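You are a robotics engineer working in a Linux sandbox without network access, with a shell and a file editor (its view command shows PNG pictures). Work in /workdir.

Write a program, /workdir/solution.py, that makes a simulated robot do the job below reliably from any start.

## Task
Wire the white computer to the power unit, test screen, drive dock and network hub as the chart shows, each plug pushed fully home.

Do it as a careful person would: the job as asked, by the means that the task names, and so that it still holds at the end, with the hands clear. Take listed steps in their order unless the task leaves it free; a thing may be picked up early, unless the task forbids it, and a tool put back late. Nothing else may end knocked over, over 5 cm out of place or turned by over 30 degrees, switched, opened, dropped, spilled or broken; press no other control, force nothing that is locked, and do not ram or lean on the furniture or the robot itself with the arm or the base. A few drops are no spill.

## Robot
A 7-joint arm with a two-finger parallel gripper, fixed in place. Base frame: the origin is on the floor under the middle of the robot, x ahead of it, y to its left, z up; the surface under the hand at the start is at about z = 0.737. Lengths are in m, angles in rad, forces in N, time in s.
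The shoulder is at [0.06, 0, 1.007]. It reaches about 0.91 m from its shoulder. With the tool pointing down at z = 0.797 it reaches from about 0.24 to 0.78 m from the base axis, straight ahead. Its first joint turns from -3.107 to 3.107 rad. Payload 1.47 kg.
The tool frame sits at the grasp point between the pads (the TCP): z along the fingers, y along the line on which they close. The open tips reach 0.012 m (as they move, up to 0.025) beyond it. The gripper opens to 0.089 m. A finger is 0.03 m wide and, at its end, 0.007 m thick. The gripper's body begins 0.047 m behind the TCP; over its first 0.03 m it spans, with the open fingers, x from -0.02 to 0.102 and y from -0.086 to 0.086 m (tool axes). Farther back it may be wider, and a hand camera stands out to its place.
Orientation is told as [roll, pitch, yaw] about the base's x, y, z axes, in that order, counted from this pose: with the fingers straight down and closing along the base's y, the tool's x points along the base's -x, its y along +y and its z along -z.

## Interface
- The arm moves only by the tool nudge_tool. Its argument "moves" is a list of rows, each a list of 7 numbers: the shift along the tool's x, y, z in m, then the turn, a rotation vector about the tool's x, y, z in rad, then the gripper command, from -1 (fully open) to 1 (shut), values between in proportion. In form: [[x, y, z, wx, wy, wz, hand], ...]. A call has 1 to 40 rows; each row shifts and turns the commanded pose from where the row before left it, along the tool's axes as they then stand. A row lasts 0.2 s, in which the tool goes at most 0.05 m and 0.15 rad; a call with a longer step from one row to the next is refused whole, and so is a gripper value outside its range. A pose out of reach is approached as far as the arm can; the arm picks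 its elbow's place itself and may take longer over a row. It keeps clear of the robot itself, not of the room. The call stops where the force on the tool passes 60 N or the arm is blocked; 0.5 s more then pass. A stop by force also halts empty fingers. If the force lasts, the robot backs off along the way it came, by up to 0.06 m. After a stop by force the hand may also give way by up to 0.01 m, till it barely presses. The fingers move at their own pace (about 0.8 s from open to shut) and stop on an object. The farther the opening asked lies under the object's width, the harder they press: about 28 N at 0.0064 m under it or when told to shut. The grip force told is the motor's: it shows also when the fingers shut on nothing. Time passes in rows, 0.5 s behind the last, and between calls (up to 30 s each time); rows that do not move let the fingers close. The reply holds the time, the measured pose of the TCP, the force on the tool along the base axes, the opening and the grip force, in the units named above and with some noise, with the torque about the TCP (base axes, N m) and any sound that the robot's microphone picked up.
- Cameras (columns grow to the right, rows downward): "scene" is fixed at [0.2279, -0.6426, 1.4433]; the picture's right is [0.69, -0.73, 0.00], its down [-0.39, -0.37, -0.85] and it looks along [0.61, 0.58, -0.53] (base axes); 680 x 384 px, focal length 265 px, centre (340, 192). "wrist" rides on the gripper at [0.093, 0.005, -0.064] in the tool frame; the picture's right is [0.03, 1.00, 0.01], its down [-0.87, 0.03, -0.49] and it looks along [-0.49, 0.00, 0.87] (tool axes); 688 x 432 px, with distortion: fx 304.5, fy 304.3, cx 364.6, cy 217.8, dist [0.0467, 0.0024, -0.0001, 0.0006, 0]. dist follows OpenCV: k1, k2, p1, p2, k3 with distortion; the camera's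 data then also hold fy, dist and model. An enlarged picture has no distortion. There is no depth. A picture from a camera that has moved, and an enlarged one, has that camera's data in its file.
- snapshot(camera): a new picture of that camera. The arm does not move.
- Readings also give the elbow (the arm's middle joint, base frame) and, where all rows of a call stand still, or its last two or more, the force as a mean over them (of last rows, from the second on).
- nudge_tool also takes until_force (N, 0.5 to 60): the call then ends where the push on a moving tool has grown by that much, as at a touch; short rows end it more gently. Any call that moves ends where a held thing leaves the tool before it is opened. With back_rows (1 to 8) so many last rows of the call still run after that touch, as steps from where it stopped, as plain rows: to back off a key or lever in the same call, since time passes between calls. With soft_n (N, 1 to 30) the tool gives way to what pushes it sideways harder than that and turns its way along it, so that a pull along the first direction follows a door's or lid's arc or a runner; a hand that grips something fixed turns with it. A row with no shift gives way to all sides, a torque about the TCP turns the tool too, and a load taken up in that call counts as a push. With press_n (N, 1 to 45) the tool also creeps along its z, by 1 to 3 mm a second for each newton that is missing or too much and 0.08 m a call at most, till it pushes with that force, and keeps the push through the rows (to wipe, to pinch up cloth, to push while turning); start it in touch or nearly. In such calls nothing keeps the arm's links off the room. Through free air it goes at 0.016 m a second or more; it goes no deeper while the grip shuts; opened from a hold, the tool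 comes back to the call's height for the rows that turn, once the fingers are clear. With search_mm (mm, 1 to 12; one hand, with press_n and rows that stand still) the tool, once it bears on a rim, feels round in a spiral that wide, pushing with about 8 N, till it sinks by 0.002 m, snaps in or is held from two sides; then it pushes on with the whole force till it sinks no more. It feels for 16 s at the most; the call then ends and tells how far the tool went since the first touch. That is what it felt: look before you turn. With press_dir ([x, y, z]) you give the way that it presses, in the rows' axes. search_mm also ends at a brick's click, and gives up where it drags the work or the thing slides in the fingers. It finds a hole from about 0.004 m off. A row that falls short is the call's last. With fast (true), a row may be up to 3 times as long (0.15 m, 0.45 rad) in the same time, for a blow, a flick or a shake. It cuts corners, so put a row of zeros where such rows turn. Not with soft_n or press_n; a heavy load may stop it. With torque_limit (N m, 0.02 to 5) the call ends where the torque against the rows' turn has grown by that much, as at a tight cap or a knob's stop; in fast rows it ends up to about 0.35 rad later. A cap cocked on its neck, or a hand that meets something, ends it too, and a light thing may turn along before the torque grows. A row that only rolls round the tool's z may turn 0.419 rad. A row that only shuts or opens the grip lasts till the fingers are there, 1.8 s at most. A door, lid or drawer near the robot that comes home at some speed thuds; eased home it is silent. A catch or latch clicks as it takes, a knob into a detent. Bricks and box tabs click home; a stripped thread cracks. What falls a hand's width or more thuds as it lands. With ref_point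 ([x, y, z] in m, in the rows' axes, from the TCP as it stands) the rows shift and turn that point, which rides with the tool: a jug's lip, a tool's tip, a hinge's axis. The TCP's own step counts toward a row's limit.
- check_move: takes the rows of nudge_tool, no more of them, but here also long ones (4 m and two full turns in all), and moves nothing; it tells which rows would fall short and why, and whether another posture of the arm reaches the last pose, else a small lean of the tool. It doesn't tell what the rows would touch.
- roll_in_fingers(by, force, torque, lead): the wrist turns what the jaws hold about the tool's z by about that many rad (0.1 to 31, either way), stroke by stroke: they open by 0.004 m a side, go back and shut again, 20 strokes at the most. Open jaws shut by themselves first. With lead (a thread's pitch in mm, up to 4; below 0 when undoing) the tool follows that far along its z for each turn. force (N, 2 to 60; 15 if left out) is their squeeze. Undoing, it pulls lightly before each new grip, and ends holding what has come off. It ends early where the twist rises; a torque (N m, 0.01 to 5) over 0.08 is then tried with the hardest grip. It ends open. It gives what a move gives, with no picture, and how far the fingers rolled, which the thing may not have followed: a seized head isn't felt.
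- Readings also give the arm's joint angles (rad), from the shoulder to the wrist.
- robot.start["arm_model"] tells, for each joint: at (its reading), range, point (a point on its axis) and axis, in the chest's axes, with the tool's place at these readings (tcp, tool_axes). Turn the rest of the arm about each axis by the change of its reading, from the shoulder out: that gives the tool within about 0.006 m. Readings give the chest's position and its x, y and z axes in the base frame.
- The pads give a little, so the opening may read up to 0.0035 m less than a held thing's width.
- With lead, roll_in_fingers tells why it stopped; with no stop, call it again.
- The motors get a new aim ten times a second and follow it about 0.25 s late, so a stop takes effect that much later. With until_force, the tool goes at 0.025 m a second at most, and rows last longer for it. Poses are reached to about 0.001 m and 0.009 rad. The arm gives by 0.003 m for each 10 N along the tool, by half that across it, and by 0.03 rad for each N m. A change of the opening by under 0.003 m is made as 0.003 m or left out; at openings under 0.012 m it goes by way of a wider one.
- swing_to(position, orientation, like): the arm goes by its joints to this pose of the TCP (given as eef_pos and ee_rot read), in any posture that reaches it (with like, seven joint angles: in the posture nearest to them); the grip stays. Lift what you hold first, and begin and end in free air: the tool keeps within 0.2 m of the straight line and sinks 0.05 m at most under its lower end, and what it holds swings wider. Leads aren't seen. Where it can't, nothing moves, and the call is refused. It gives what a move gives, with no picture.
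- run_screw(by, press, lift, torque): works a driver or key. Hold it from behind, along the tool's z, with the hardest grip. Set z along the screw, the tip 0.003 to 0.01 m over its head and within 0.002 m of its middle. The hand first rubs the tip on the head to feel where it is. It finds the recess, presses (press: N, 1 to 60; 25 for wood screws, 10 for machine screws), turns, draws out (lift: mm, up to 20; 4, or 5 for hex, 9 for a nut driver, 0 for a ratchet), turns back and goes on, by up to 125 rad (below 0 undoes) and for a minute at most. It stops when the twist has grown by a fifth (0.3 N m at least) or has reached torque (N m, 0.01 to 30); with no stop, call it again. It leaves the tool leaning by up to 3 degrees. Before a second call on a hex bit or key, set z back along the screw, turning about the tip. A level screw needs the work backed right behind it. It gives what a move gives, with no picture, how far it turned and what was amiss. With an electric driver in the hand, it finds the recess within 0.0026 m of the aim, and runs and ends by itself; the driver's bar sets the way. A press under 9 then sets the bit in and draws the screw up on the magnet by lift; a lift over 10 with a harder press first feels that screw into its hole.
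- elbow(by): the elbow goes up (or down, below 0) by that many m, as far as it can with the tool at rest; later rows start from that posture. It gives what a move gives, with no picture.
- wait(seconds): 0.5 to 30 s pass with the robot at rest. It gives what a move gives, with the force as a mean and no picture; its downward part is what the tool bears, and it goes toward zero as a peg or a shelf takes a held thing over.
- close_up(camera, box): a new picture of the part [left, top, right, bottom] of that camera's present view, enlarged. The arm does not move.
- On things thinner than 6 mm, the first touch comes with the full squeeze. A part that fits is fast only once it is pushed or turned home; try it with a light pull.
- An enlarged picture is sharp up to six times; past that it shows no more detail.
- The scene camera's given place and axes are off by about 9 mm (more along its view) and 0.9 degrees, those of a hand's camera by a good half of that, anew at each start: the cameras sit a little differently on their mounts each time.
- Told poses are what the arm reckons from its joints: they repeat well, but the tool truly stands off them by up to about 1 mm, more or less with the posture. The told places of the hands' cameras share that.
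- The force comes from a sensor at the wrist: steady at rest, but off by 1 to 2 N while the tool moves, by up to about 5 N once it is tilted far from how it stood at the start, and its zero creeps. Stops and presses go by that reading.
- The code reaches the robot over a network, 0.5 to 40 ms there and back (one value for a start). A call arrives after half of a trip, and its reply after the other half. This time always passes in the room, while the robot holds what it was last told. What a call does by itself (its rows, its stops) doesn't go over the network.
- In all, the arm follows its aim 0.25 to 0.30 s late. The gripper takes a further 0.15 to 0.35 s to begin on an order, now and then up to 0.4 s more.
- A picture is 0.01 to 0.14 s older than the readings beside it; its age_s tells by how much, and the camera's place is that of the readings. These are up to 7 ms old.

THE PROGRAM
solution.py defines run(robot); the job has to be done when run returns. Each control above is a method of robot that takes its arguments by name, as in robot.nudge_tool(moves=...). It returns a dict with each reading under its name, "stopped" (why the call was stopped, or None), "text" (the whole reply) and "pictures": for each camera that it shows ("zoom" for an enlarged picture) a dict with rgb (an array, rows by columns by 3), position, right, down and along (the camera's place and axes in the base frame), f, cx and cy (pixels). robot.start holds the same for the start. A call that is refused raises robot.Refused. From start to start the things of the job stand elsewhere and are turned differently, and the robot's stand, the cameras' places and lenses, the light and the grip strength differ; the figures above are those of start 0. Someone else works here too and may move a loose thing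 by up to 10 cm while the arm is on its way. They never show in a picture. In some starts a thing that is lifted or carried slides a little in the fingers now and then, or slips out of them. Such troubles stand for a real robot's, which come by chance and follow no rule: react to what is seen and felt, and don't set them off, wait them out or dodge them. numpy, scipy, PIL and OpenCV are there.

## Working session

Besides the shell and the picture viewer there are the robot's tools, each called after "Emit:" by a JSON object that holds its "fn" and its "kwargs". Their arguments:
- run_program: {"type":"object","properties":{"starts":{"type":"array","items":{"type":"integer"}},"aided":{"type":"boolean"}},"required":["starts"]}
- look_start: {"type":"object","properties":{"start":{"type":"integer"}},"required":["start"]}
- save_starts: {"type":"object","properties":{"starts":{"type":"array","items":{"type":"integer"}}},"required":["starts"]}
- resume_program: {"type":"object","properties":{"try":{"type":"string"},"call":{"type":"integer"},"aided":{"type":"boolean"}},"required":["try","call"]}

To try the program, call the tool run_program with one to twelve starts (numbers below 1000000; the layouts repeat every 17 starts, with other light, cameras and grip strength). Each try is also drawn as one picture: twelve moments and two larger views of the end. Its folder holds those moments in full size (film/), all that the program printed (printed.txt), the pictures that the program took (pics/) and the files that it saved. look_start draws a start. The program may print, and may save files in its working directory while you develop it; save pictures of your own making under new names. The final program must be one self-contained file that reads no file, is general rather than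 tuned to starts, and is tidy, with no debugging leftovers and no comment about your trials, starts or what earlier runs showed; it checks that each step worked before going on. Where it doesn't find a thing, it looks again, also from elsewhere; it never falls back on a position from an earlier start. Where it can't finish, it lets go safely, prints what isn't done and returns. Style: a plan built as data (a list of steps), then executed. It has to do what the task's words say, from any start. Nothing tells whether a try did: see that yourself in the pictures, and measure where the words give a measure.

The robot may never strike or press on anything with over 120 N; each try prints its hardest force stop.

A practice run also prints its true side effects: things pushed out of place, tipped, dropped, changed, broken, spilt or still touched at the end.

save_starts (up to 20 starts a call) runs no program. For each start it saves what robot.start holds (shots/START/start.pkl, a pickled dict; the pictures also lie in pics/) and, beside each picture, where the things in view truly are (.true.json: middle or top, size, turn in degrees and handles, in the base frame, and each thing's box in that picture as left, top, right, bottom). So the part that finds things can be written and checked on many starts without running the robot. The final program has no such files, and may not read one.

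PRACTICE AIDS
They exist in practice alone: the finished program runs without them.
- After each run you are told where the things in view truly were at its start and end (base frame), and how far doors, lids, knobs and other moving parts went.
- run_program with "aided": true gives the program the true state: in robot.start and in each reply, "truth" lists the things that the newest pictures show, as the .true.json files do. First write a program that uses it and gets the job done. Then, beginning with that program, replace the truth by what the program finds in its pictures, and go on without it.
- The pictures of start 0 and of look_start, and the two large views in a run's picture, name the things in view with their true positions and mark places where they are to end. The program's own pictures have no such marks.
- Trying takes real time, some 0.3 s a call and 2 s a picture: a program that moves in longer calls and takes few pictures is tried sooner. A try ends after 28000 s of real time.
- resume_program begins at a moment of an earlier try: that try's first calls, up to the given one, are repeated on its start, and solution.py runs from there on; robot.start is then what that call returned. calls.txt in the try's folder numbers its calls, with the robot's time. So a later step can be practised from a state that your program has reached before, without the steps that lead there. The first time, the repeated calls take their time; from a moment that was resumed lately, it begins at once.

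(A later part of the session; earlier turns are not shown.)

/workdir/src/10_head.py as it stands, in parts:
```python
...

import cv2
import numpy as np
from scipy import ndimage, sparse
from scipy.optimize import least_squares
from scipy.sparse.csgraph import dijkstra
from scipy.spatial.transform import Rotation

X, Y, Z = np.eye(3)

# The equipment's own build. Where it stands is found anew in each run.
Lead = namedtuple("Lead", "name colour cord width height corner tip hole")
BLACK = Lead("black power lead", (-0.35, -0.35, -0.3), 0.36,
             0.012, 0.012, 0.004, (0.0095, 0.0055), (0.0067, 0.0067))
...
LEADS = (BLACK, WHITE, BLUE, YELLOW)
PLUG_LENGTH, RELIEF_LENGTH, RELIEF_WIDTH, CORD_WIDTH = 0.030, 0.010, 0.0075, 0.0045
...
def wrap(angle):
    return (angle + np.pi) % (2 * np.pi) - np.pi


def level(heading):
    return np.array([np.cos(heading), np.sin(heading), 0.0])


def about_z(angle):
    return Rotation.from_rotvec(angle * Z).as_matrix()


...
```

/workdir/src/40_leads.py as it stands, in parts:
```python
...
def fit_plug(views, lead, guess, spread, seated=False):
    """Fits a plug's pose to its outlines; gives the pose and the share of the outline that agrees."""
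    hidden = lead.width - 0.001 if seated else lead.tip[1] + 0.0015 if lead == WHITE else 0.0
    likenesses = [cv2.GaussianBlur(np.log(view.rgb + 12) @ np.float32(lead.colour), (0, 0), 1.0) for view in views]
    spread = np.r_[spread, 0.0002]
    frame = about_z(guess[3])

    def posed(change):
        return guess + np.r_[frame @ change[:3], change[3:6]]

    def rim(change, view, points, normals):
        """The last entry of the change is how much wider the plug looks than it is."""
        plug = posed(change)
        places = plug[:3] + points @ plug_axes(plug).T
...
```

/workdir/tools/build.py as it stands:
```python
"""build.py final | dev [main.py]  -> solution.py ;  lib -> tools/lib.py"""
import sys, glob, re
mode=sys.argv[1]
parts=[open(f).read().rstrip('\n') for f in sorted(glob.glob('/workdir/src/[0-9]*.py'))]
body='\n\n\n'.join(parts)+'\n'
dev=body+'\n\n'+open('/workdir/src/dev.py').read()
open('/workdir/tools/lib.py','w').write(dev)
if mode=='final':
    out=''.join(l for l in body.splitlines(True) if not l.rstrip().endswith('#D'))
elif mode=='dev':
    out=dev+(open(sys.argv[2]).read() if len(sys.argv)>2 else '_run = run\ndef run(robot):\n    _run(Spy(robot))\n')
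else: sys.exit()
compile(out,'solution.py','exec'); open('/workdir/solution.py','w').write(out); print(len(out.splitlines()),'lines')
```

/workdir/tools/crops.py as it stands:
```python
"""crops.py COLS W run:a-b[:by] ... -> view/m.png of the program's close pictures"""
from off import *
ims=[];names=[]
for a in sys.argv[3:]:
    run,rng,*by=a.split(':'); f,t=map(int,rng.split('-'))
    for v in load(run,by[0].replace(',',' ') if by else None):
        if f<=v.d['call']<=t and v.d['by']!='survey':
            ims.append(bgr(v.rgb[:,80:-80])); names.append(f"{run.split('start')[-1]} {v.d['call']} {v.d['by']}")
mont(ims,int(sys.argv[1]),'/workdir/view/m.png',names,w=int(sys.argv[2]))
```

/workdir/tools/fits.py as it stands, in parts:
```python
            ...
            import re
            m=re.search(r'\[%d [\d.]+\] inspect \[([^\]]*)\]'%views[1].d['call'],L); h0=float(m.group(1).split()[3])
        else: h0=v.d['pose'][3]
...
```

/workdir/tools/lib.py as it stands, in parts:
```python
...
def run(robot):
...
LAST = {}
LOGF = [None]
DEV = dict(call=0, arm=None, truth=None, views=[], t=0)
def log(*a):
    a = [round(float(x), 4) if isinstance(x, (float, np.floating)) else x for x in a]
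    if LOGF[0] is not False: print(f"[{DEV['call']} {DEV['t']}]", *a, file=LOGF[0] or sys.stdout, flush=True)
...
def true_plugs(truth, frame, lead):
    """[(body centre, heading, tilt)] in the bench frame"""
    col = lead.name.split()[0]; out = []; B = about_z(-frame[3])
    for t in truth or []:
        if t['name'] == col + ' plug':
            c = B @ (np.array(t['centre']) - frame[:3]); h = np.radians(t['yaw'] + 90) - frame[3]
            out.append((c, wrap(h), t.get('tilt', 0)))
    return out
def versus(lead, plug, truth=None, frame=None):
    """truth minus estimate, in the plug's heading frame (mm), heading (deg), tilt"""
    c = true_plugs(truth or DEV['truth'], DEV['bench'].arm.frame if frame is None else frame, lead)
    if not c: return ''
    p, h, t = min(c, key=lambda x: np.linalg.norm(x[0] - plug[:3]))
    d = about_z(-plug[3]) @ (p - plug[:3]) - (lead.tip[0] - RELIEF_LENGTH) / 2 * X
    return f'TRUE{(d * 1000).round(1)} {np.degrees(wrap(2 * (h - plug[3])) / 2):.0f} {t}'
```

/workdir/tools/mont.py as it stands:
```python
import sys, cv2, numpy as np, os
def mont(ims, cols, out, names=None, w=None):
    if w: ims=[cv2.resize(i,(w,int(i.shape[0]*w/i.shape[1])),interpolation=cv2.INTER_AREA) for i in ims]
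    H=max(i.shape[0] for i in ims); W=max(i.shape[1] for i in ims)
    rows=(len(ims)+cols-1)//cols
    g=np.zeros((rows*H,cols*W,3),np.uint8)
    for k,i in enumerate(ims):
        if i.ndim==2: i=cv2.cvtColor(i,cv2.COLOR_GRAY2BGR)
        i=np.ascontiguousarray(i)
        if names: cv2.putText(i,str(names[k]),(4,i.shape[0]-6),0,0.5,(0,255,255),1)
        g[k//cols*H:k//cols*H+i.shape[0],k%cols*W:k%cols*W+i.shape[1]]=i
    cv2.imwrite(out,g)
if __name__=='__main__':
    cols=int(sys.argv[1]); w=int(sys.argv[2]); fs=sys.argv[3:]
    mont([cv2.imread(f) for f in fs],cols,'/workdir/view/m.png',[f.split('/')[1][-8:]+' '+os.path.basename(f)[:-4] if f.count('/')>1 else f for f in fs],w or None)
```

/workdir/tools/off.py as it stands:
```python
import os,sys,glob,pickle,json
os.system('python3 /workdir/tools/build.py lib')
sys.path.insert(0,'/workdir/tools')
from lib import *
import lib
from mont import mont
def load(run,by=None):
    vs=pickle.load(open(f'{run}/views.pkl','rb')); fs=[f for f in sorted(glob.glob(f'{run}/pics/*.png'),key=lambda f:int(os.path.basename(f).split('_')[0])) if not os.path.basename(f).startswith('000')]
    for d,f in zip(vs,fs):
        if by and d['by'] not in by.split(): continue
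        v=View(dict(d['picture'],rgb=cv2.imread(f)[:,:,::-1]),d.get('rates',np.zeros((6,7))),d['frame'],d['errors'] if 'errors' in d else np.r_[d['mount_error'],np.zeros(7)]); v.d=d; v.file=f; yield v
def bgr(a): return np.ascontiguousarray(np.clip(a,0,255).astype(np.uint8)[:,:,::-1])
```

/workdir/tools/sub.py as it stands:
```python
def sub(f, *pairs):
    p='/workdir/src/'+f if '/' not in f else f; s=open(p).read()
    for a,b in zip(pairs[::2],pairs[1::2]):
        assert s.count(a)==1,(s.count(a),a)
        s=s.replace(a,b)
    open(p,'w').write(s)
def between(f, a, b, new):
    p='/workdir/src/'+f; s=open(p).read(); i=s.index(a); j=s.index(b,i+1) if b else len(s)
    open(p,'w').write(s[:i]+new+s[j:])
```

```bash
cd /workdir && python3 tools/summ.py runs/019_start5 | cut -c1-1800; grep -h inspect runs/019_start5/log.txt | sed -E 's/ +/ /g' | cut -c1-150 | head -40
```

```text
019_start5: @34 high -.2; OK(power 19 V 17N/12 -.4); @74 high .21; OK(c 19 V 18N/11 -.5); @113 roll 2.4968; OK(c VIDEO 16N/10 -.3); @156 covered; @157 drag whi 18 [-.115 .105] [ .02 -.06]; @163 STOP let_go:row 6: force; @175 covered; @176 drag whi 11 [-.138 .13 ] [ .03 -.07]; @192 covered; @193 drag whi 15 [-.135 .126] [ .02 -.07]; @209 covered; @210 drag whi 6 [-.146 .144] [ . -.07]; OK(screen VIDEO 16N/9 -.4); @264 no grasp; @269 high -.15; @271 !!blue the plug is no longer where it was; @282 no grasp; @287 high -.13; @310 stuck; @312 !!blue the plug did not go in 26N/9; @339 slide blu [-.1 -.35 -1.91] [-.02 .02] [.5 .03]; OK(dock USB 16N/10 -.2); @390 high -.15; @413 stuck; @415 STOP insert:row 3: the held thing left the tool; the command; @415 !!blue the plug did not go in 27N/11; @448 stuck; @452 LOST computer USB 2 inf; @452 !!blue the plug is not home 6N/7; @463 covered; @464 drag blu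 4 [-.113 -.016] [-.05 -.05]; OK(c USB 2 16N/9 -.3); OK(hub B 15N/10 -.0); @551 refused; @559 high -.11; @584 stuck; @604 pressed .0059; @605 LOST computer NET .0028; @605 !!yellow the plug is not home 30N/19; @623 STOP carry:row 1: force; @623 !!yellow the lead was caught or lost on the way; @650 slide yel [-.02 -.09 .01] [-.09 . ] [.5 .03]; @668 STOP carry:row 2: force; @668 !!yellow the lead was caught or lost on the way; @689 STOP carry:row 1: force; @689 !!yellow the lead was caught or lost on the way; @716 slide yel [-.02 -.09 .11] [-.08 . ] [.5 .03]; @734 STOP carry:row 2: force; @734 !!yellow the lead was caught or lost on the way; OK(c NET 14N/11 -.2); @799 STOP rise:None
[33 45.0] inspect [-0.127 0.2502 0.0067 0.8527 -0.0056 -0.2017] 0.9365 -0.0004 TRUE[-0.2 0.5 -1. ] 0 90
[73 97.6] inspect [-0.2448 0.0436 0.0068 -1.8056 -0.002 0.2122] 0.9514 -0.0004 TRUE[-0.4 -0.1 -1. ] -0 90
[113 152.9] inspect [-0.0726 0.2477 0.007 1.5351 -0.0037 0.1577] 0.8674 0.0 TRUE[-0.6 -1.2 -1.2] 0 90
[113 152.9] inspect [-0.0727 0.2475 0.0071 1.5374 -0.0022 2.4968] 0.9508 0.0 TRUE[-0.5 -1.3 -1.4] 0 90
[117 158.0] inspect [-0.1618 -0.0651 0.005 -2.0118 -0.0014 -0.0224] 1.0 0.0 TRUE[-0.2 0.4 0.7] -1 90
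[156 211.5] inspect [-0.0982 0.2945 0.0052 1.1717 -0.0008 0.0041] 0.9081 0.0 TRUE[ 0. -0.7 0.5] -0 90
[175 241.8] inspect [-0.1365 0.2639 0.005 1.54 0.0004 0.0387] 0.9781 -0.0 TRUE[ 0.5 -0.1 0.7] -0 90
[192 269.9] inspect [-0.1495 0.2487 0.0051 -1.3797 0.0022 -0.0175] 0.837 0.0 TRUE[ 1.2 -0. 0.6] 0 90
[192 269.9] inspect [-0.1529 0.2483 0.0053 -1.3811 -0.015 1.5243] 0.5606 0.0001 TRUE[1.5 3.4 0.4] 0 90
[192 269.9] inspect [-0.1495 0.2487 0.0051 -1.3797 0.0017 -0.02 ] 0.837 0.0 TRUE[ 1.2 -0. 0.6] 0 90
[192 269.9] inspect [-0.1495 0.2487 0.0051 -1.38 0.0027 -0.0197] 0.837 0.0 TRUE[ 1.2 -0. 0.6] 0 90
[192 269.9] inspect [-0.1542 0.2481 0.0199 -1.5826 0.625 0.3553] 0.6105 -0.0003 TRUE[ 0.7 4.8 -14.2] 12 90
[209 299.5] inspect [-0.153 0.2279 0.0053 1.7097 -0.0092 0.0059] 0.8407 -0.0 TRUE[-0.2 0. 0.4] 0 90
[209 299.5] inspect [-0.1559 0.228 0.0083 1.6992 -0.0422 1.7431] 0.7934 0.0004 TRUE[-0.7 -2.8 -2.6] 1 90
[209 299.5] inspect [-0.153 0.2279 0.0053 1.7095 -0.0089 0.0107] 0.8407 -0.0 TRUE[-0.2 0. 0.4] 0 90
[209 299.5] inspect [-0.1569 0.2273 0.0184 1.7111 0.0121 -0.0836] 0.4696 -0.0005 TRUE[ -0.2 -3.9 -12.7] 0 90
[209 299.5] inspect [-0.1523 0.2211 0.033 1.7215 -0.0584 -0.0255] 0.2337 0.0 TRUE[ 6.7 -0.3 -27.3] -1 90
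[226 330.5] inspect [-0.1837 0.225 0.0051 1.9416 0.0011 0.02 ] 1.0 0.0 TRUE[0.1 0.4 0.7] -0 90
[264 383.0] inspect [-0.0473 -0.3454 0.0048 -1.4396 -0.001 0.0204] 0.9952 0.0 TRUE[ 0.4 -0.3 -0.1] -0 90
[268 387.8] inspect [-0.0685 -0.0272 0.007 1.5578 0.0048 -0.1529] 0.736 0.0001 TRUE[ 0.5 -1.2 -2.3] -0 90
[268 387.8] inspect [-0.0684 -0.0297 0.0065 1.556 0.0129 1.4861] 0.6102 0.0024 TRUE[ 2.9 -1.1 -1.8] -0 90
[268 387.8] inspect [-0.0685 -0.0272 0.007 1.5577 0.0052 -0.1552] 0.7374 0.0001 TRUE[ 0.5 -1.2 -2.3] -0 90
[268 387.8] inspect [-0.0685 -0.0272 0.007 1.5576 0.0051 -0.156 ] 0.7374 0.0001 TRUE[ 0.5 -1.2 -2.3] -0 90
[268 387.8] inspect [-0.0685 -0.0273 0.0071 1.5586 0.0078 -0.1598] 0.736 0.0001 TRUE[ 0.5 -1.2 -2.4] -0 90
[282 412.4] inspect [-0.0473 -0.3451 0.0051 -1.4406 0.0013 0.0433] 0.9526 0.0 TRUE[ 0.7 -0.4 -0.3] -0 90
[286 417.3] inspect [-0.0686 -0.027 0.0066 1.5595 0.007 -0.128 ] 0.7056 0.0001 TRUE[ 0.2 -1.3 -1.9] -0 90
[286 417.3] inspect [-0.0672 -0.0269 0.003 1.5659 0.0281 2.047 ] 0.6348 0.0004 TRUE[0.2 0.2 1.7] -1 90
[286 417.3] inspect [-0.0686 -0.027 0.0067 1.56 0.0094 -0.1341] 0.7056 0.0001 TRUE[ 0.2 -1.3 -1.9] -0 90
[286 417.3] inspect [-0.0686 -0.027 0.0067 1.5599 0.0086 -0.1338] 0.7056 0.0001 TRUE[ 0.3 -1.3 -1.9] -0 90
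[286 417.3] inspect [-0.0686 -0.027 0.0067 1.5603 0.0099 -0.1407] 0.7005 0.0001 TRUE[ 0.2 -1.3 -2. ] -0 90
[326 486.1] inspect [-0.0987 -0.3498 0.0042 -1.9061 0.0007 -0.0235] 0.922 0.0 TRUE[ 0.4 -0.5 0.6] -1 90
[330 491.0] inspect [-0.0634 -0.0358 0.0047 1.4926 0.0103 -0.035 ] 1.0 0.0 TRUE[ 0.2 -0.6 -0. ] -0 90
[350 522.6] inspect [-0.1005 -0.3488 0.0045 -1.8998 0.0015 -0.015 ] 0.9024 0.0 TRUE[-0. 0.4 0.2] -0 90
[389 580.8] inspect [-0.0676 0.0134 0.0056 0.6731 -0. -0.1475] 0.9031 0.0 TRUE[-0.1 -0.9 1.1] 1 90
[428 634.7] inspect [-0.0226 -0.0421 0.0224 -0.0228 0.1537 0.0313] 0.4783 0.0003 TRUE[ 0.4 -3. 8.3] -1 103
[428 634.7] inspect [-0.0229 -0.0454 0.033 -0.0481 0.2263 0.6784] 0.6517 -0.0002 TRUE[ 0.6 0.2 -2.3] 1 103
[428 634.7] inspect [-0.0222 -0.0446 0.0304 -0.0471 0.2348 0.086 ] 0.8502 0.0 TRUE[-0.1 -0.6 0.3] 1 103
[428 634.7] inspect [-0.0222 -0.0446 0.0304 -0.0471 0.2344 0.0865] 0.8558 0.0 TRUE[-0.1 -0.6 0.3] 1 103
[428 634.7] inspect [-0.0222 -0.0446 0.0304 -0.0471 0.2352 0.0868] 0.8551 0.0 TRUE[-0.1 -0.6 0.3] 1 103
[463 680.7] inspect [-0.0681 0.0335 0.0057 0.8591 -0.0278 0.1369] 0.76 0.0 TRUE[0.8 0. 0. ] 1 88
```

```bash
cd /workdir && tools/py tools/crops.py 4 380 runs/019_start5:265-272 runs/019_start5:287-312 runs/019_start5:386-392 && tools/lg runs/019_start5 287 312
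```

```text
287 *high -.13
289 hover [.0024 .0013 -. .0068 .0001 .0003] .8333
292 regard [-.6 -1.1 .] [-.0005 .0003 -.0019] .9057 TRUE[-.8 .3 -1.9] -1 90
299 regard [-.4 .1 -.] [.0013 -. -.0019] .8571 TRUE[-.1 .7 -1.8] -0 89
301 push [-7.9 -.2 -.5] [-2.7 .1 -.3] [.003 -.006 .002]
302 push [-8.2 -.3 -1.8] [-6.6 .4 .3] [.002 -.003 -.001]
303 push [-8.1 -.3 -1.7] [-10.8 -.3 1.6] [.002 -.008 .002]
304 push [-7.9 -.2 -1.5] [-15.3 -.6 1.7] [.001 -.015 .002]
305 push [-8. -.3 -1.6] [-18.6 -.3 1.1] [.001 -.01 .002]
306 push [-7.4 -.2 -.7] [-23.4 -. 2.1] [.003 -.014 .002]
307 push [-7. -.3 .6] [-26.2 .3 3.4] [.007 -.012 .002]
308 push [-1. -.8 6.] [-21.7 -.6 6.9] [-. .006 -.001]
309 push [2.6 -.6 9.6] [-16.5 -.5 6.8] [.002 .011 .002]
310 *stuck
311 gap computer USB 2 [-7.8 -1.2 .] .0212 .9121 TRUE[-5.3 .3 7.7] -1 62
312 SETBACK blue USB lead the plug did not go in
```

View /workdir/view/m.png

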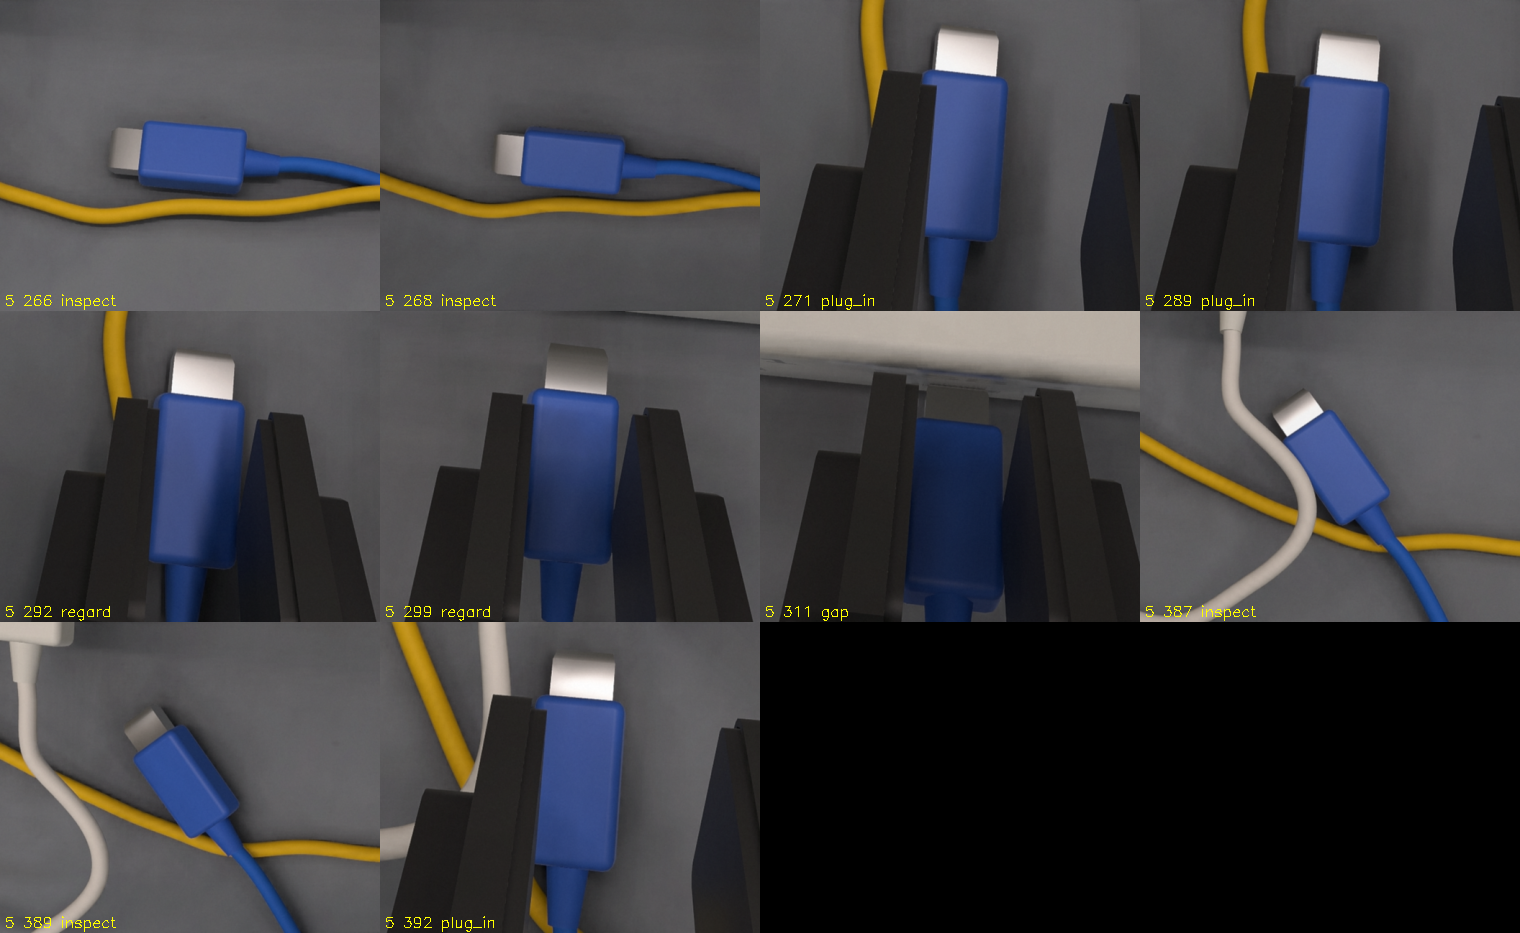

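```bash
cd /workdir && cat > tools/onset.py <<'E'
import sys,re,glob,collections
import numpy as np
res=collections.defaultdict(list)
for d in sorted(sum((glob.glob(a) for a in sys.argv[1:]),[])):
    seq=[]; pend=[]
    for l in open(d+'/log.txt'):
        m=re.match(r'\[(\d+) [\d.]+\] (.*)',l)
        if not m: continue
        c,t=m.groups()
        if t.startswith('push'):
            a=re.findall(r'\[([^\]]*)\]',t); seq.append((-float(a[0].split()[0]),-float(a[1].split()[0]),'snap' in t or 'click' in t,c))
        elif not t.startswith('   ') and seq:
            pend.append(seq); seq=[]
        if t.startswith('gap') and pend:
            name=t.split('[')[0]; lead='blk' if '19 V' in name else 'wht' if 'VIDEO' in name else 'blu' if 'USB' in name else 'yel'
            for s in pend:
                on=[x for x in s if x[1]>8]
                if on: res[lead,any(x[2] for x in s)].append((on[0][0],d[5:].replace('_start','s')+'@'+s[0][3]))
            pend=[]
for k,v in sorted(res.items()):
    v.sort(); x=np.array([a for a,_ in v])
    print(k,len(v),np.percentile(x,[0,10,50,90,100]).round(1), v[-4:] if k[1] else v)
E
python3 tools/onset.py 'runs/01[3-9]_*'
cat > tools/insp.py <<'E'
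"""offline check of the loose plug fit against truth"""
from off import *
from multiprocessing import Pool
import re
def cases(run):
    L=open(run+'/log.txt').read(); vs=list(load(run,'inspect')); out=[]
    for views in zip(vs[::2],vs[1::2]):
        v=views[0]; p=v.d['args'][0]
        c=[(np.linalg.norm((c-p)[:2]),lead,c,h,t) for lead in LEADS for c,h,t in true_plugs(v.d['truth'],v.d['frame'],lead)]
        m=re.search(r'\[%d [\d.]+\] inspect \[([^\]]*)\]'%views[1].d['call'],L)
        if not c or not m: continue
        d,lead,c,h,t=min(c,key=lambda x:x[0])
        if d>0.012: continue
        h0=float(m.group(1).split()[3]); h=h0+wrap(2*(h-h0))/2
        out.append((run[5:].replace('_start','s')+f"@{views[1].d['call']}",views,lead,np.r_[p,h+0.05,0,0],np.r_[c-level(h)*(lead.tip[0]-RELIEF_LENGTH)/2,h],t))
    return out
def one(run):
    lib.LOGF[0]=False; cv2.setNumThreads(1); out=[]
    for name,views,lead,guess,true,t in cases(run):
        f=fit_loose(views,lead,guess,np.array([-0.1,guess[1],0.5]))
        out.append((name,lead.name[:3],None if f is None else np.r_[about_z(-true[3])@(f[:3]-true[:3])*1000,np.degrees(f[3]-true[3]),f[4],f[5]],round((true[2]-lead.height/2)*1000,1),t,lib.LAST.get('share')))
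    return out
if __name__=='__main__':
    R=sum(Pool(8).map(one,[r for a in sys.argv[1:] for r in sorted(glob.glob(a)) if os.path.exists(r+'/views.pkl')],1),[])
    for k in ('bla','whi','blu','yel'):
        e=np.array([r[2] for r in R if r[1]==k and r[2] is not None and abs(r[3])<1.2 and abs(r[4]-90)<3])
        print(k,len(e),'med',np.median(e,0).round(2),'sd',e.std(0).round(2))
    for r in R:
        if r[2] is None or abs(r[2][:3]).max()>1.6 or abs(r[2][5])>0.1: print(r[0],r[1],None if r[2] is None else r[2].round(1),r[3:5],round(r[5] or 0,2))
E
nproc; ls -d runs/01[3-9]_* | wc -l
```

```text
('blk', True) 42 [-0.9  4.5  6.1  8.2  8.7] [(8.2, '018s1@48'), (8.4, '018s1@84'), (8.5, '015s9@48'), (8.7, '018s8@48')]
('blu', False) 4 [6.1 6.7 8.4 9.  9.1] [(6.1, '019s5@402'), (8.1, '019s5@301'), (8.7, '019s1@243'), (9.1, '019s1@250')]
('blu', True) 39 [-0.2  4.4  5.3  6.3  7. ] [(6.3, '018s8@227'), (6.4, '015s9@297'), (6.4, '019s2@242'), (7.0, '019s8@233')]
('wht', False) 7 [-0.1  0.4  8.   8.3  8.4] [(-0.1, '018s1@309'), (0.8, '015s3@299'), (5.8, '015s3@267'), (8.0, '019s2@126'), (8.0, '019s2@135'), (8.2, '015s3@259'), (8.4, '015s4@201')]
('wht', True) 42 [-0.5  3.9  5.8  6.7  7.7] [(7.0, '017s6@367'), (7.2, '019s2@145'), (7.4, '018s1@257'), (7.7, '015s9@185')]
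('yel', False) 2 [11.9 12.  12.6 13.1 13.2] [(11.9, '019s5@573'), (13.2, '018s7@479')]
('yel', True) 42 [-0.5  0.3  4.8  8.7 12.8] [(9.9, '015s0@401'), (11.9, '018s7@486'), (12.3, '015s0@457'), (12.8, '018s10@311')]
2
40
```

```bash
cd /workdir && cat >> tools/onset.py <<'E'
E
python3 - <<'E'
import re
s=open('/workdir/tools/onset.py').read()
s=s.replace("on=[x for x in s if x[1]>8]","CUR.append((lead,any(x[2] for x in s),s)); on=[x for x in s if x[1]>8]").replace("res=coll","CUR=[]\nres=coll")
s=s[:s.index('for k,v in sorted')]+'''
import cv2
im=np.full((360,1400,3),255,np.uint8)
for i,k in enumerate(('blk','wht','blu','yel')):
    P=lambda x:(int(i*350+(15-x[0])*19),int(350-x[1]*10))
    for a in range(0,15,2): cv2.line(im,P((a,0)),P((a,35)),(220,220,220)); cv2.putText(im,str(a),P((a,33)),0,.4,(0,0,0))
    for f in (0,10,20,30): cv2.line(im,P((15,f)),P((-2,f)),(220,220,220))
    cv2.putText(im,k,P((15,28)),0,.6,(0,0,0))
    for l,ok,s in CUR:
        if l==k: cv2.polylines(im,[np.int32([P(x) for x in s])],False,(0,140,0) if ok else (0,0,255),1,cv2.LINE_AA)
cv2.imwrite('/workdir/view/m.png',im)
'''
open('/workdir/tools/onset.py','w').write(s)
E
python3 tools/onset.py 'runs/01[7-9]_*'
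```

```text
(no output)
```

View /workdir/view/m.png

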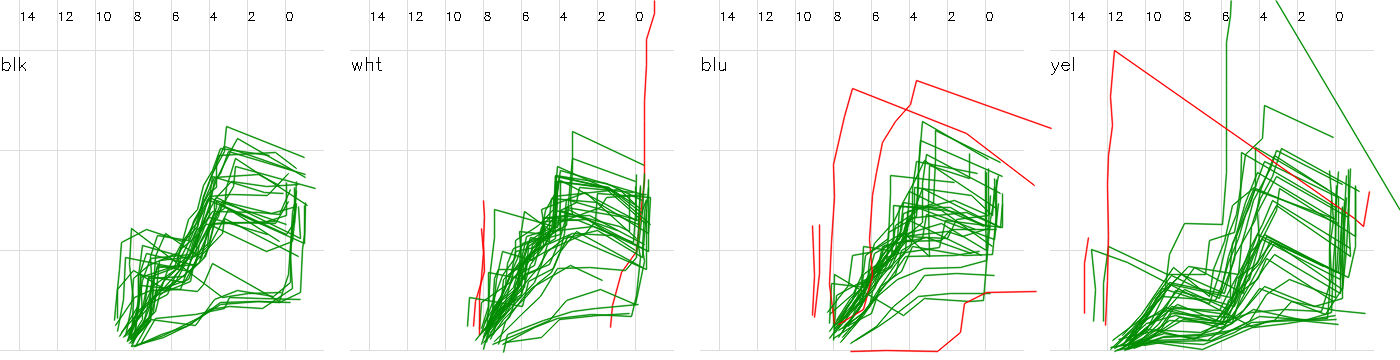

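```bash
cd /workdir && cat > /tmp/e.py <<'E'
from sub import *
between('60_wire.py','        best, needed = None, 0.4\n','        tops = [TopView','        best = fit_loose(views, lead, plug, top.view.place)\n')
s=open('/workdir/src/40_leads.py').read().rstrip('\n')+'''


def fit_loose(views, lead, guess, eye):
    """The pose of a plug that lies flat, stands on its side or hangs along the line of sight from eye; or None."""
    sight = (eye - guess[:3]) / (eye[2] - guess[2])
    tilt = 0.001 if lead.width == lead.height else 0.15  # a round plug's roll neither shows nor matters
    best, needed = None, 0.4
    for rise, roll in ((0.0, 0.0), (0.003, np.pi / 2), (0.009, 0.0), (0.018, 0.0), (0.027, 0.0)):
        if needed < 0.95 and not (roll and lead.width == lead.height):
            plug = np.r_[guess[:3] + rise * sight, guess[3], 0.0, roll]
            plug, _ = fit_plug(views, lead, plug, [0.004, 0.003, 0.004, 0.15, 0.02, tilt / 8])
            plug, share = fit_plug(views, lead, plug, [0.001, 0.001, 0.002, 0.05, 0.15, tilt])
            log('inspect', plug, share, LAST['bias'], versus(lead, plug) if DEV['truth'] else '')  #D
            if share > needed:
                best, needed = plug, share + 0.1
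                LAST['share'] = share  #D
    return best
'''
open('/workdir/src/40_leads.py','w').write(s)
E
tools/py /tmp/e.py; sed -i 's/Pool(8)/Pool(2)/' tools/insp.py; time OMP_NUM_THREADS=1 tools/py tools/insp.py 'runs/019_*' > /tmp/a.txt; head -4 /tmp/a.txt; wc -l /tmp/a.txt
cat > /tmp/e.py <<'E'
from sub import *
sub('40_leads.py','''    spread = np.r_[spread, 0.0002]
''','''    likenesses = [image.clip(np.percentile(image, 25) - 0.1) for image in likenesses]  # hides other leads' edges
    spread = np.r_[spread, 0.0002]
''')
E
tools/py /tmp/e.py;  OMP_NUM_THREADS=1 tools/py tools/insp.py 'runs/019_*' > /tmp/b.txt; sed -E 's/ +/ /g' /tmp/b.txt
```

```text
bla 20 med [ 0.24 -0.17  1.4   0.05 -0.01  0.  ] sd [0.58 0.59 1.07 0.36 0.02 0.  ]
whi 23 med [-0.1   0.05 -0.07 -0.18 -0.    0.01] sd [0.81 0.72 0.58 0.3  0.01 0.05]
blu 83 med [-0.02  0.24 -0.41  0.16  0.   -0.  ] sd [0.45 0.4  0.56 0.31 0.01 0.05]
yel 17 med [-0.05 -0.02 -0.17 -0.12  0.01  0.01] sd [0.64 0.46 0.56 0.31 0.01 0.04]
39 /tmp/a.txt
bla 20 med [ 0.24 -0.17 1.39 0.05 -0. 0. ] sd [0.58 0.59 1.06 0.35 0.02 0. ]
whi 23 med [-0.12 0.07 0.47 -0.02 -0. 0.01] sd [0.82 0.68 1.13 0.32 0.01 0.15]
blu 83 med [-0.02 0.23 -0.41 0.16 0. -0. ] sd [0.45 0.37 0.43 0.29 0.01 0.04]
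yel 17 med [-0.05 -0.02 -0.17 -0.12 0.01 0.01] sd [0.64 0.46 0.56 0.31 0.01 0.04]
019s1@33 bla [-0.3 -1.3 2.3 -0. -0. 0. ] (np.float64(-0.6), 90) 0.94
019s1@115 whi [ 0.6 0.4 -0.6 -0.5 0. 0.2] (np.float64(1.9), 90) 1.0
019s1@154 whi [ 0.1 -1.6 0.7 -0.2 0. 0.1] (np.float64(-1.1), 90) 0.95
019s10@72 bla [ 0.7 0.8 1.7 -0. -0. 0. ] (np.float64(0.5), 90) 0.87
019s10@112 whi [-0.7 -0.6 0.5 -0.3 -0. 0.1] (np.float64(0.0), 90) 0.77
019s10@195 whi [ 5.8 1.4 -0.2 0.4 -0. -0. ] (np.float64(31.0), 90) 0.5
019s10@227 whi [ 4.1 1.3 -13.9 -0.1 -0.1 1.6] (np.float64(31.0), 90) 0.42
019s10@450 whi [ 4.7 1.4 -0.2 0.4 -0. -0. ] (np.float64(31.0), 90) 0.53
019s13@32 bla [ 0.5 -0.2 2.6 0.5 -0. 0. ] (np.float64(-0.1), 90) 1.0
019s13@72 bla [ 0.5 0.1 2.1 -0.2 -0. -0. ] (np.float64(-0.1), 90) 1.0
019s13@262 yel [ 0. -0.6 0.4 -0.4 -0. -0.1] (np.float64(0.4), 90) 1.0
019s2@73 bla [ 0.1 -0.6 1.8 -0.2 -0. 0. ] (np.float64(0.1), 90) 0.81
019s2@170 whi [ 0.2 -0.2 1.8 -0.3 -0. -0.2] (np.float64(0.6), 90) 0.78
019s2@360 yel [-0.3 0.2 -0.1 3.6 0.1 -0.3] (np.float64(25.6), 96) 0.89
019s2@378 yel [ 1.3 1.1 1.6 -0.7 -0.1 -0.2] (np.float64(19.6), 85) 0.81
019s2@401 yel [-0.2 0. -1.1 -2.2 -0.1 -0.3] (np.float64(8.6), 83) 0.84
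019s2@497 whi [ 0.1 0.5 1.3 -0. -0. 0.2] (np.float64(0.6), 90) 0.93
019s3@32 bla [ 0.2 0.3 1.6 0.3 -0. 0. ] (np.float64(0.4), 90) 0.94
019s3@70 bla [ 0.1 -0.2 1.9 0.4 0. 0. ] (np.float64(0.4), 90) 0.88
019s3@245 whi [-0.5 0.8 1.9 0.7 0. 0.2] (np.float64(-0.1), 90) 0.81
019s3@446 blu [ 0. 0.7 -0.9 0.3 -0. 0.1] (np.float64(0.4), 90) 0.95
019s3@850 blu [-0.5 0.4 -0. 0.3 -0. 0.2] (np.float64(0.4), 90) 0.79
019s3@904 blu [-0.4 0.2 0.1 0.4 0. 0.2] (np.float64(0.4), 90) 0.78
019s5@33 bla [ 0.2 -0.2 2.1 -0.3 -0. 0. ] (np.float64(-0.3), 90) 0.93
019s5@73 bla [ 0.5 -0.1 1.8 0.4 -0. 0. ] (np.float64(-0.3), 90) 0.84
019s5@117 whi [ 0.1 -0.9 1.7 0.7 -0. -0.2] (np.float64(0.2), 90) 0.94
019s5@156 whi [-0.8 0.7 3.6 0. -0. 0.4] (np.float64(0.2), 90) 0.78
019s5@209 whi [ 0.2 0.2 -0.6 -0. -0. -0.2] (np.float64(0.2), 90) 0.73
019s5@268 blu [-0.3 0.6 1.1 0.1 0. 0.2] (np.float64(-0.3), 90) 0.86
019s5@389 blu [ 0.2 0.8 -1. -0.4 0. -0.2] (np.float64(1.7), 90) 0.94
019s5@558 yel [-0.6 0.3 0.5 -0.2 0. -0.1] (np.float64(0.2), 90) 1.0
019s5@703 yel [ 1.5 -5.6 -19.6 0.2 -0. 0.2] (np.float64(30.2), 88) 0.55
019s7@111 whi [-1.9 -0. 2.6 -0.1 -0. 0.2] (np.float64(-0.6), 90) 0.86
019s7@115 whi [ 2.2 0.5 0.4 -0. -0. -0.1] (np.float64(-0.6), 90) 0.91
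019s7@153 whi [-1.8 -1.1 2.2 -0.4 0. 0.2] (np.float64(-0.6), 90) 0.88
019s7@192 blu [ 1.6 0.3 -0.1 -0.2 0. -0. ] (np.float64(-0.1), 90) 0.99
019s7@230 blu [-1.8 -1.2 -0.9 -0.3 0. 0. ] (np.float64(-0.1), 90) 0.87
019s7@326 yel [-1.7 -0.6 -0.6 -0.2 0. 0. ] (np.float64(-0.6), 90) 1.0
019s8@114 whi [-0.2 1.2 1. 0.2 0. 0.2] (np.float64(1.5), 90) 0.8
019s8@154 whi [ 0.7 -1.1 1.2 -0.5 -0. -0.2] (np.float64(1.5), 90) 0.91
real	1m24.705s
user	2m13.113s
sys	0m1.888s
```

```bash
cd /workdir && tools/lg runs/019_start5 390 412 | cut -c1-90; tools/lg runs/019_start5 558 606 | cut -c1-90; grep -h " gap " runs/019_start5/log.txt | sed -E 's/ +/ /g' | cut -c1-110 | tail -8
```

```text
390 *high -.15
392 hover [.0021 -.0002 -. .0127 .0001 .0002] .8431
395 regard [-.4 1.2 -.] [.0057 -.0013 -.0019] .8302 TRUE[-.5 .1 .1] -0 88
400 regard [-.1 -.3 .] [.0063 -.0006 -.0017] .8381 TRUE[-.2 1.2 .6] 0 88
402 push [-7.7 -.4 -.2] [-2.6 -1. .3] [.002 -.001 .002]
403 push [-6.4 -1.2 -.2] [-4.1 -.7 1.] [.003 -.001 .003]
404 push [-5.9 -1.3 -.] [-7.5 -.7 1.2] [.002 -.006 .001]
405 push [-6.1 -1.2 -.3] [-11.1 -.8 2.5] [.003 . .001]
406 push [-5.9 -1.3 -.1] [-15.5 -.5 1.9] [.004 -.008 -.001]
407 push [-5.7 -1.5 -.1] [-17.8 -.6 1.5] [.007 -.007 .002]
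408 push [-5.4 -1.7 .2] [-20.8 -.4 1.8] [.009 -.012 .001]
409 push [-4.7 -2. 1.2] [-22.9 -.3 1.4] [.01 -.009 .001]
410 push [-3.9 -2.9 2.9] [-24.6 -1.1 2.] [.007 . .004]
411 push [-3.6 -3.1 3.2] [-27. -1.2 1.5] [.011 -.005 .004]
412 push [3.5 -4.2 10.5] [-22.2 -.2 4.5] [-.003 .032 .014]
558 inspect [-.1112 -.0014 .0072 1.2365 .0041 -.1099] 1.0 -.0003 TRUE[.6 -.3 -.5] 0 90
559 *high -.11
561 hover [.0012 .001 -. .0065 -. .0002] .85
564 regard [-.3 -1. .] [.0065 -.0012 -.0029] .8218 TRUE[-1.3 .4 -.5] 1 90
571 regard [-. -.2 -.] [.0078 -.0006 -.0025] .7624 TRUE[-.4 1.2 .2] 1 90
573 push [-12.1 .4 -.6] [-2.5 -.2 -.2] [.004 .001 .]
574 push [-12. .2 -.8] [-7. -.1 1.4] [.004 -.001 .]
575 push [-11.9 .2 -.6] [-11.5 -.2 2.2] [.004 -.006 .]
576 push [-12. .3 -.7] [-16.6 . 2.4] [.001 -.002 .003]
577 push [-11.9 .3 -.6] [-19.5 . 2.2] [.002 -.006 .003]
578 push [-11.7 .1 -.4] [-22.5 -.7 .6] [.008 -.011 -.005]
579 push [-11.8 .1 -.6] [-25.4 -.3 .5] [.007 -.006 -.001]
580 push [-11.6 -.8 -.6] [-30. -.5 .3] [.007 -.008 .002]
581 push [1. -1. 5.9] [-13.2 -.3 1.2] [.001 .033 .006]
582 push [1.5 -1. 6.3] [-12.4 .3 1.4] [.001 .017 .004]
583 push [1.8 -.8 6.5] [-15.9 -.2 .8] [.001 .003 -.001]
584 *stuck
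585 gap computer NET [-6.5 -1.3 -.] .011 .9326 TRUE[-5.4 -.8 1.7] 0 85
588 gap computer NET [-5.9 -2.6 .] .0811 1.0 TRUE[-5.7 -2.8 .7] 4 88
593 push [-5.9 .1 -.7] [-2.6 . -.2] [.001 -. -.001]
594 push [-5.6 -.4 -.9] [-5. .3 -.2] [.001 -.002 -.001]
595 push [-4.5 .2 -1.9] [-7.1 .1 .] [.001 -.002 .003]
596 push [-4. .3 -2.2] [-10.7 -.3 .4] [.001 -.006 .001]
597 push [-4.1 .2 -2.7] [-13.8 -.2 1.3] [. .003 .002]
598 push [-3.1 . -2.6] [-17.4 .4 1.4] [.002 -.001 .001]
599 push [.7 .2 -1.1] [-13.3 .2 1.] [.003 .005 .] snap
600 push [.7 .2 -1.] [-18.1 -.1 1.2] [.001 .003 -.001]
604 *pressed .0059
605 gap computer NET [-2.8 -.5 -.] .0078 1.0 TRUE[-2.2 -.3 .7] 0 89
605 *LOST computer NET .0028
605 SETBACK yellow network lead the plug is not home
[782 1128.0] gap power 19 V [ 0.4 -0.7 -0. ] 0.0167 1.0 TRUE[ 1.1 -1.1 -0.3] 1 91
[784 1129.7] gap screen VIDEO [ 0.6 -0.6 -0. ] 0.0202 1.0 TRUE[ 0.7 -0.9 -0.3] 1 90
[786 1131.4] gap computer 19 V [ 0.3 -0.2 -0. ] -0.0158 1.0 TRUE[ 1.2 0.3 -0.3] -1 91
[788 1132.8] gap computer VIDEO [-0.1 0.1 -0. ] -0.0268 1.0 TRUE[-0.1 -0.1 -0.3] -2 92
[790 1134.5] gap computer USB 2 [ 0.2 -0.3 -0. ] 0.0011 1.0 TRUE[ 0.6 -0.7 -0.3] 0 91
[792 1136.0] gap computer NET [ 0.2 -0.5 -0. ] 0.0007 1.0 TRUE[ 0.7 -0.8 -0.3] 0 90
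[794 1137.7] gap dock USB [-0.1 -0.1 -0. ] -0.0025 1.0 TRUE[ 0.3 -0.3 -0.3] 0 92
[796 1139.5] gap hub B [ 0.1 0.5 -0. ] -0.0116 1.0 TRUE[ 0.3 0.6 -0.3] -1 90
```

```bash
cd /workdir && cat > tools/lat.py <<'E'
import sys,re,glob
for d in sorted(sum((glob.glob(a) for a in sys.argv[1:]),[])):
    out=[];reg=None
    for l in open(d+'/log.txt'):
        if '] regard' in l: reg=l
        if '] push' in l and 'snap' in l:
            p=re.findall(r'\[([^\]]*)\]',l)[1].split(); out.append(f'{float(p[1]):4.1f},{float(p[2]):4.1f}')
    print(d[5:].replace('_start','s').ljust(7),' |'.join(out))
E
python3 tools/lat.py 'runs/01[89]_*'; sed -n 80,165p src/30_row.py
```

```text
018s0   -0.8, 1.7 |-0.3, 0.5 |-1.5,-0.0 | 0.0,-0.1 | 0.1,-0.5 |-0.8,-0.6 |-0.2, 0.6 |-0.1,-0.6
018s1   -0.7, 0.6 |-0.1, 1.1 |-0.2, 2.8 | 0.6, 0.1 |-0.1, 0.7 |-0.4, 0.5 | 0.1, 0.4 |-0.2, 0.9
018s10  -0.4,-0.3 | 0.3,-0.5 |-0.1, 0.1 | 1.1,-0.1 |-0.3,-0.5 |-0.3, 0.5 |-0.8,-1.8 |-1.0,-0.7
018s11   0.1,-0.4 |-0.1, 1.0 |-0.0,-0.4 |-0.3,-0.1 |-0.1, 0.3 | 0.4,-0.0 |-0.2, 0.3 |-0.0,-0.2
018s2   -1.6,-0.3 |-0.4, 0.5 |-0.5, 0.3 | 0.6, 0.2 | 0.1,-0.7 |-0.1,-0.4 | 0.6, 1.5 |-1.1, 0.5
018s3   -0.8, 2.2 |-1.0,-1.2 |-0.4, 0.1 |-0.3, 0.3 |-0.5,-0.1 | 0.5,-0.0 |-0.6, 0.6
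018s7    0.0, 1.3 |-0.7, 0.4 | 0.1,-0.4 |-0.5, 0.5 |-0.4, 0.7 |-0.4, 0.1 | 0.4, 0.3 |-0.2, 1.3
018s8    0.2, 2.7 |-0.2, 1.5 |-0.8, 0.7 |-0.3, 0.5 |-0.1, 0.0 | 0.6, 0.7 |-0.3, 2.4
019s1   -0.7,-0.7 |-0.8,-2.2 | 0.2,-0.0 |-0.6,-1.0 |-0.2,-0.3 |-1.0, 0.9 | 0.5,-0.6 |-0.7, 0.2
019s10   0.4,-0.0 | 0.5, 0.2 | 0.3,-0.4 |-0.2,-0.0 | 0.2, 0.8 | 0.1,-0.4 | 1.0,-0.4 | 0.1,-0.2
019s13  -0.1, 2.1 | 0.4, 1.7 |-0.3, 0.8 |-0.3, 0.8 | 0.5, 0.1 |-0.4, 0.1 | 0.2,-0.2 |-0.3, 0.3
019s2   -1.1, 0.4 |-0.7, 0.1 |-0.4, 0.3 |-0.1,-0.1 |-0.2,-0.0 |-0.4, 0.1 | 0.2,-0.1 |-0.6,-0.2 |-0.7,-0.3
019s3   -0.2, 1.4 |-0.5,-0.1 | 0.1,-0.4 |-0.7,-0.9 | 0.3, 0.6 |-0.5, 1.0
019s5   -0.4,-0.2 |-0.1, 0.5 |-0.1, 0.1 |-1.1,-0.1 | 0.2, 0.3 |-0.5, 0.3 | 0.2,-0.9 | 0.2,-1.1 |-1.0, 0.8
019s7   -0.7, 0.6 |-0.7,-1.6 |-0.4,-0.6 |-0.4,-0.4 |-0.4, 0.4 |-0.2, 0.6 | 0.4,-0.6 |-0.5,-0.7
019s8   -0.6, 2.9 | 1.0, 0.5 |-0.8,-0.2 |-0.2, 0.5 | 0.2, 0.7 |-0.1, 0.4 |-0.8, 1.1 | 0.5, 0.7

    def locate(self):
        self.find_units()
        self.measure_sockets()
        self.located = True

    def find_units(self):
        """Sets the bench frame roughly, from pictures taken high above."""
        arm = self.arm
        arm.unwind()
        arm.opening = 0.03
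        for x, y, heading in ((0.40, 0.2, 0.1), (0.42, -0.05, -0.1), (0.30, 0.35, 0.5), (0.35, -0.25, -0.5)):
            arm.set_frame(np.array([0.0, 0.0, ROUGH_BENCH_HEIGHT, 0.0]))
            pose = np.array([x, y, 0.42, heading, 0.65, 0.0])
            for _ in range(2):
                arm.swing(pose)
                score, place, turn = match_row(arm.look())
                log('row', score, place, turn)  #D
                if score < 0.45:
                    break
                arm.set_frame(arm.frame + np.r_[about_z(arm.frame[3]) @ place, turn])
                pose = np.array([-0.27, 0.0, 0.36, 0.0, 0.85, 0.0])
            else:
                view = arm.look(SOCKET_HEIGHT * Z, 0.32)
                shift = match_sockets(view, {name: place for name, place in self.sockets.items()
                                             if name.startswith("computer")}, 0.06)
                log('coarse', shift, LAST['socket'])  #D
                if shift is not None:
                    place = view.cast(SOCKET_HEIGHT * Z + shift, SOCKET_HEIGHT) - SOCKET_HEIGHT * Z
                    arm.set_frame(arm.frame + np.r_[about_z(arm.frame[3]) @ place, 0.0])
                    return
        raise Setback("the row of units was not found")

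    def socket_view(self, y, distance, heading, dip, lean, width):
        """Looks at the faces around y, from a direction that dips below the level."""
        target = np.array([0.0, y, SOCKET_HEIGHT])
        pose = np.r_[target - distance * (np.cos(dip) * level(heading) - np.sin(dip) * Z), heading, lean, 0.0]
        self.arm.move(shifted(pose, pose[:3] - self.arm.camera(pose)[0]), rest=2)
        return self.arm.look(target, width)

    def measure_sockets(self):
        """Fits the bench frame, the sockets' places and the robot's own errors to views from many sides."""
        arm = self.arm
        stations = ((0.0, 0.42, 0.0, 0.95, 0.80, 0.26), (0.26, 0.26, 0.55, 0.95, 0.85, 0.2),
                    (0.0, 0.21, 0.75, 1.00, 0.90, 0.2), (0.0, 0.21, 0.0, 0.90, 1.10, 0.23),
                    (0.0, 0.22, 0.0, 1.00, 0.60, 0.23), (0.0, 0.21, -0.70, 1.00, 0.90, 0.2),
                    (-0.265, 0.23, -0.40, 0.95, 0.90, 0.22))
        views = [self.socket_view(*station) for station in stations]
        names = list(SOCKETS)
        nominal = np.array([self.sockets[name] for name in names])
        prior = np.r_[arm.frame, arm.errors, nominal.ravel()]
        spread = np.r_[[0.02] * 3, 0.05, [0.005] * 3, [0.008] * 3, [0.002] * 7,
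                       [0.0001, 0.0005, 0.0001] * len(names)]

        def adopt(state):
            for view in views:
                view.correct(state[:4], state[4:17])
            return state[17:].reshape(-1, 3)

        def misfit(state):
            places = adopt(state)
            errors = [(view.project(places[index]) - pixel) * view.pixel_size(places[index]) / 0.00012
                      for view, index, pixel in sightings]
            return np.r_[np.ravel(errors), (state - prior) / spread]

        state = prior
        for reach, needed in ((0.02, 5), (0.012, 10), (0.003, 16)):
            sightings = []
            for view, (index, place) in itertools.product(views, enumerate(adopt(state))):
                if view.shows(place + np.outer([-1, 1], [0, 0.011, 0.007])).all():
                    shift = match_sockets(view, {names[index]: place}, reach)
                    if shift is not None:
                        sightings.append((view, index, view.project(place + shift)))
            if len(sightings) < needed:
                raise Setback("too few sockets were seen")
            state = least_squares(misfit, state, x_scale=spread, loss="soft_l1", f_scale=2.0).x
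            errors = abs(misfit(state)[:2 * len(sightings)])
            log('BA', len(sightings), [sum(s[0] is v for s in sightings) for v in views], errors.std() * .12, errors.max() * .12)  #D
        if np.percentile(errors, 80) > 5:
            raise Setback("the views of the sockets do not agree")
        arm.set_frame(state[:4])
        arm.errors = state[4:17]
        self.sockets = dict(zip(names, adopt(state)))
        log('frame', state[:4].round(5).tolist(), 'mount', state[4:17].round(5).tolist(), '\n', ((adopt(state) - nominal).T * 1000).round(2))  #D

    def read_chart(self):
```

```bash
cd /workdir && cat > tools/lat2.py <<'E'
import sys,re,glob,pickle
import numpy as np
A=[]
for d in sorted(sum((glob.glob(a) for a in sys.argv[1:]),[])):
    S=np.array(list(pickle.load(open(d+'/views.pkl','rb'))[-1]['sockets'].values()))[:,1]
    out=[]
    for l in open(d+'/log.txt'):
        if 'mv push' in l: y=float(re.findall(r'\[([^\]]*)\]',l)[1].split()[1])
        if '] push' in l and 'snap' in l:
            p=re.findall(r'\[([^\]]*)\]',l)[1].split(); e=(y-S[abs(S-y).argmin()])*1000; A.append((float(p[1]),e)); out.append(f'{e-float(p[1]):4.1f}')
    print(d[5:].replace('_start','s').ljust(7),' '.join(out))
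A=np.array(A); print(A.mean(0),A.std(0),A.mean(1).std(),abs(A).max(0))
E
python3 tools/lat2.py 'runs/01[89]_*'
```

```text
018s0    0.2  0.4  0.3  0.4  0.5  0.2  0.3  0.2
018s1   -0.3 -0.0 -0.1 -0.7  0.1 -0.3 -0.0 -0.1
018s10   0.4  0.2  0.2  0.7  0.2  0.1  0.4  0.0
018s11  -0.0  0.0 -0.2 -0.2  0.2 -0.2 -0.2 -0.5
018s2    0.5  0.4  0.4  0.2  0.2  0.2  0.2  0.1
018s3    0.3  0.4  0.5  0.5  0.5  0.4  0.1
018s7   -0.3  0.0 -0.5 -0.5  0.3 -0.3 -0.2 -0.0
018s8    0.0  0.2  0.6  0.5  0.4  0.1  0.4
019s1    0.3  0.8  0.1  0.4  0.6  0.5  0.8  0.7
019s10  -0.6 -0.4 -0.4 -0.3 -0.5 -0.5 -0.8 -0.6
019s13  -0.1 -0.3 -0.3 -0.1 -0.2 -0.2  0.0 -0.4
019s2    0.6  0.3 -0.2 -0.3  0.3  0.2  0.4  0.4  0.0
019s3    0.1 -0.1  0.3  0.3  0.7  0.1
019s5    0.1  0.0  0.6  0.5  0.6  0.4  0.7  0.0  1.0
019s7    1.0  1.3  0.9  0.7  1.3  1.2  1.1  1.1
019s8    0.4 -0.1  0.4  1.0  0.0  0.4  0.4  0.4
[-0.21746032 -0.02305336] [0.4895867  0.53916649] 0.46894259060831794 [1.6        1.82573633]
```

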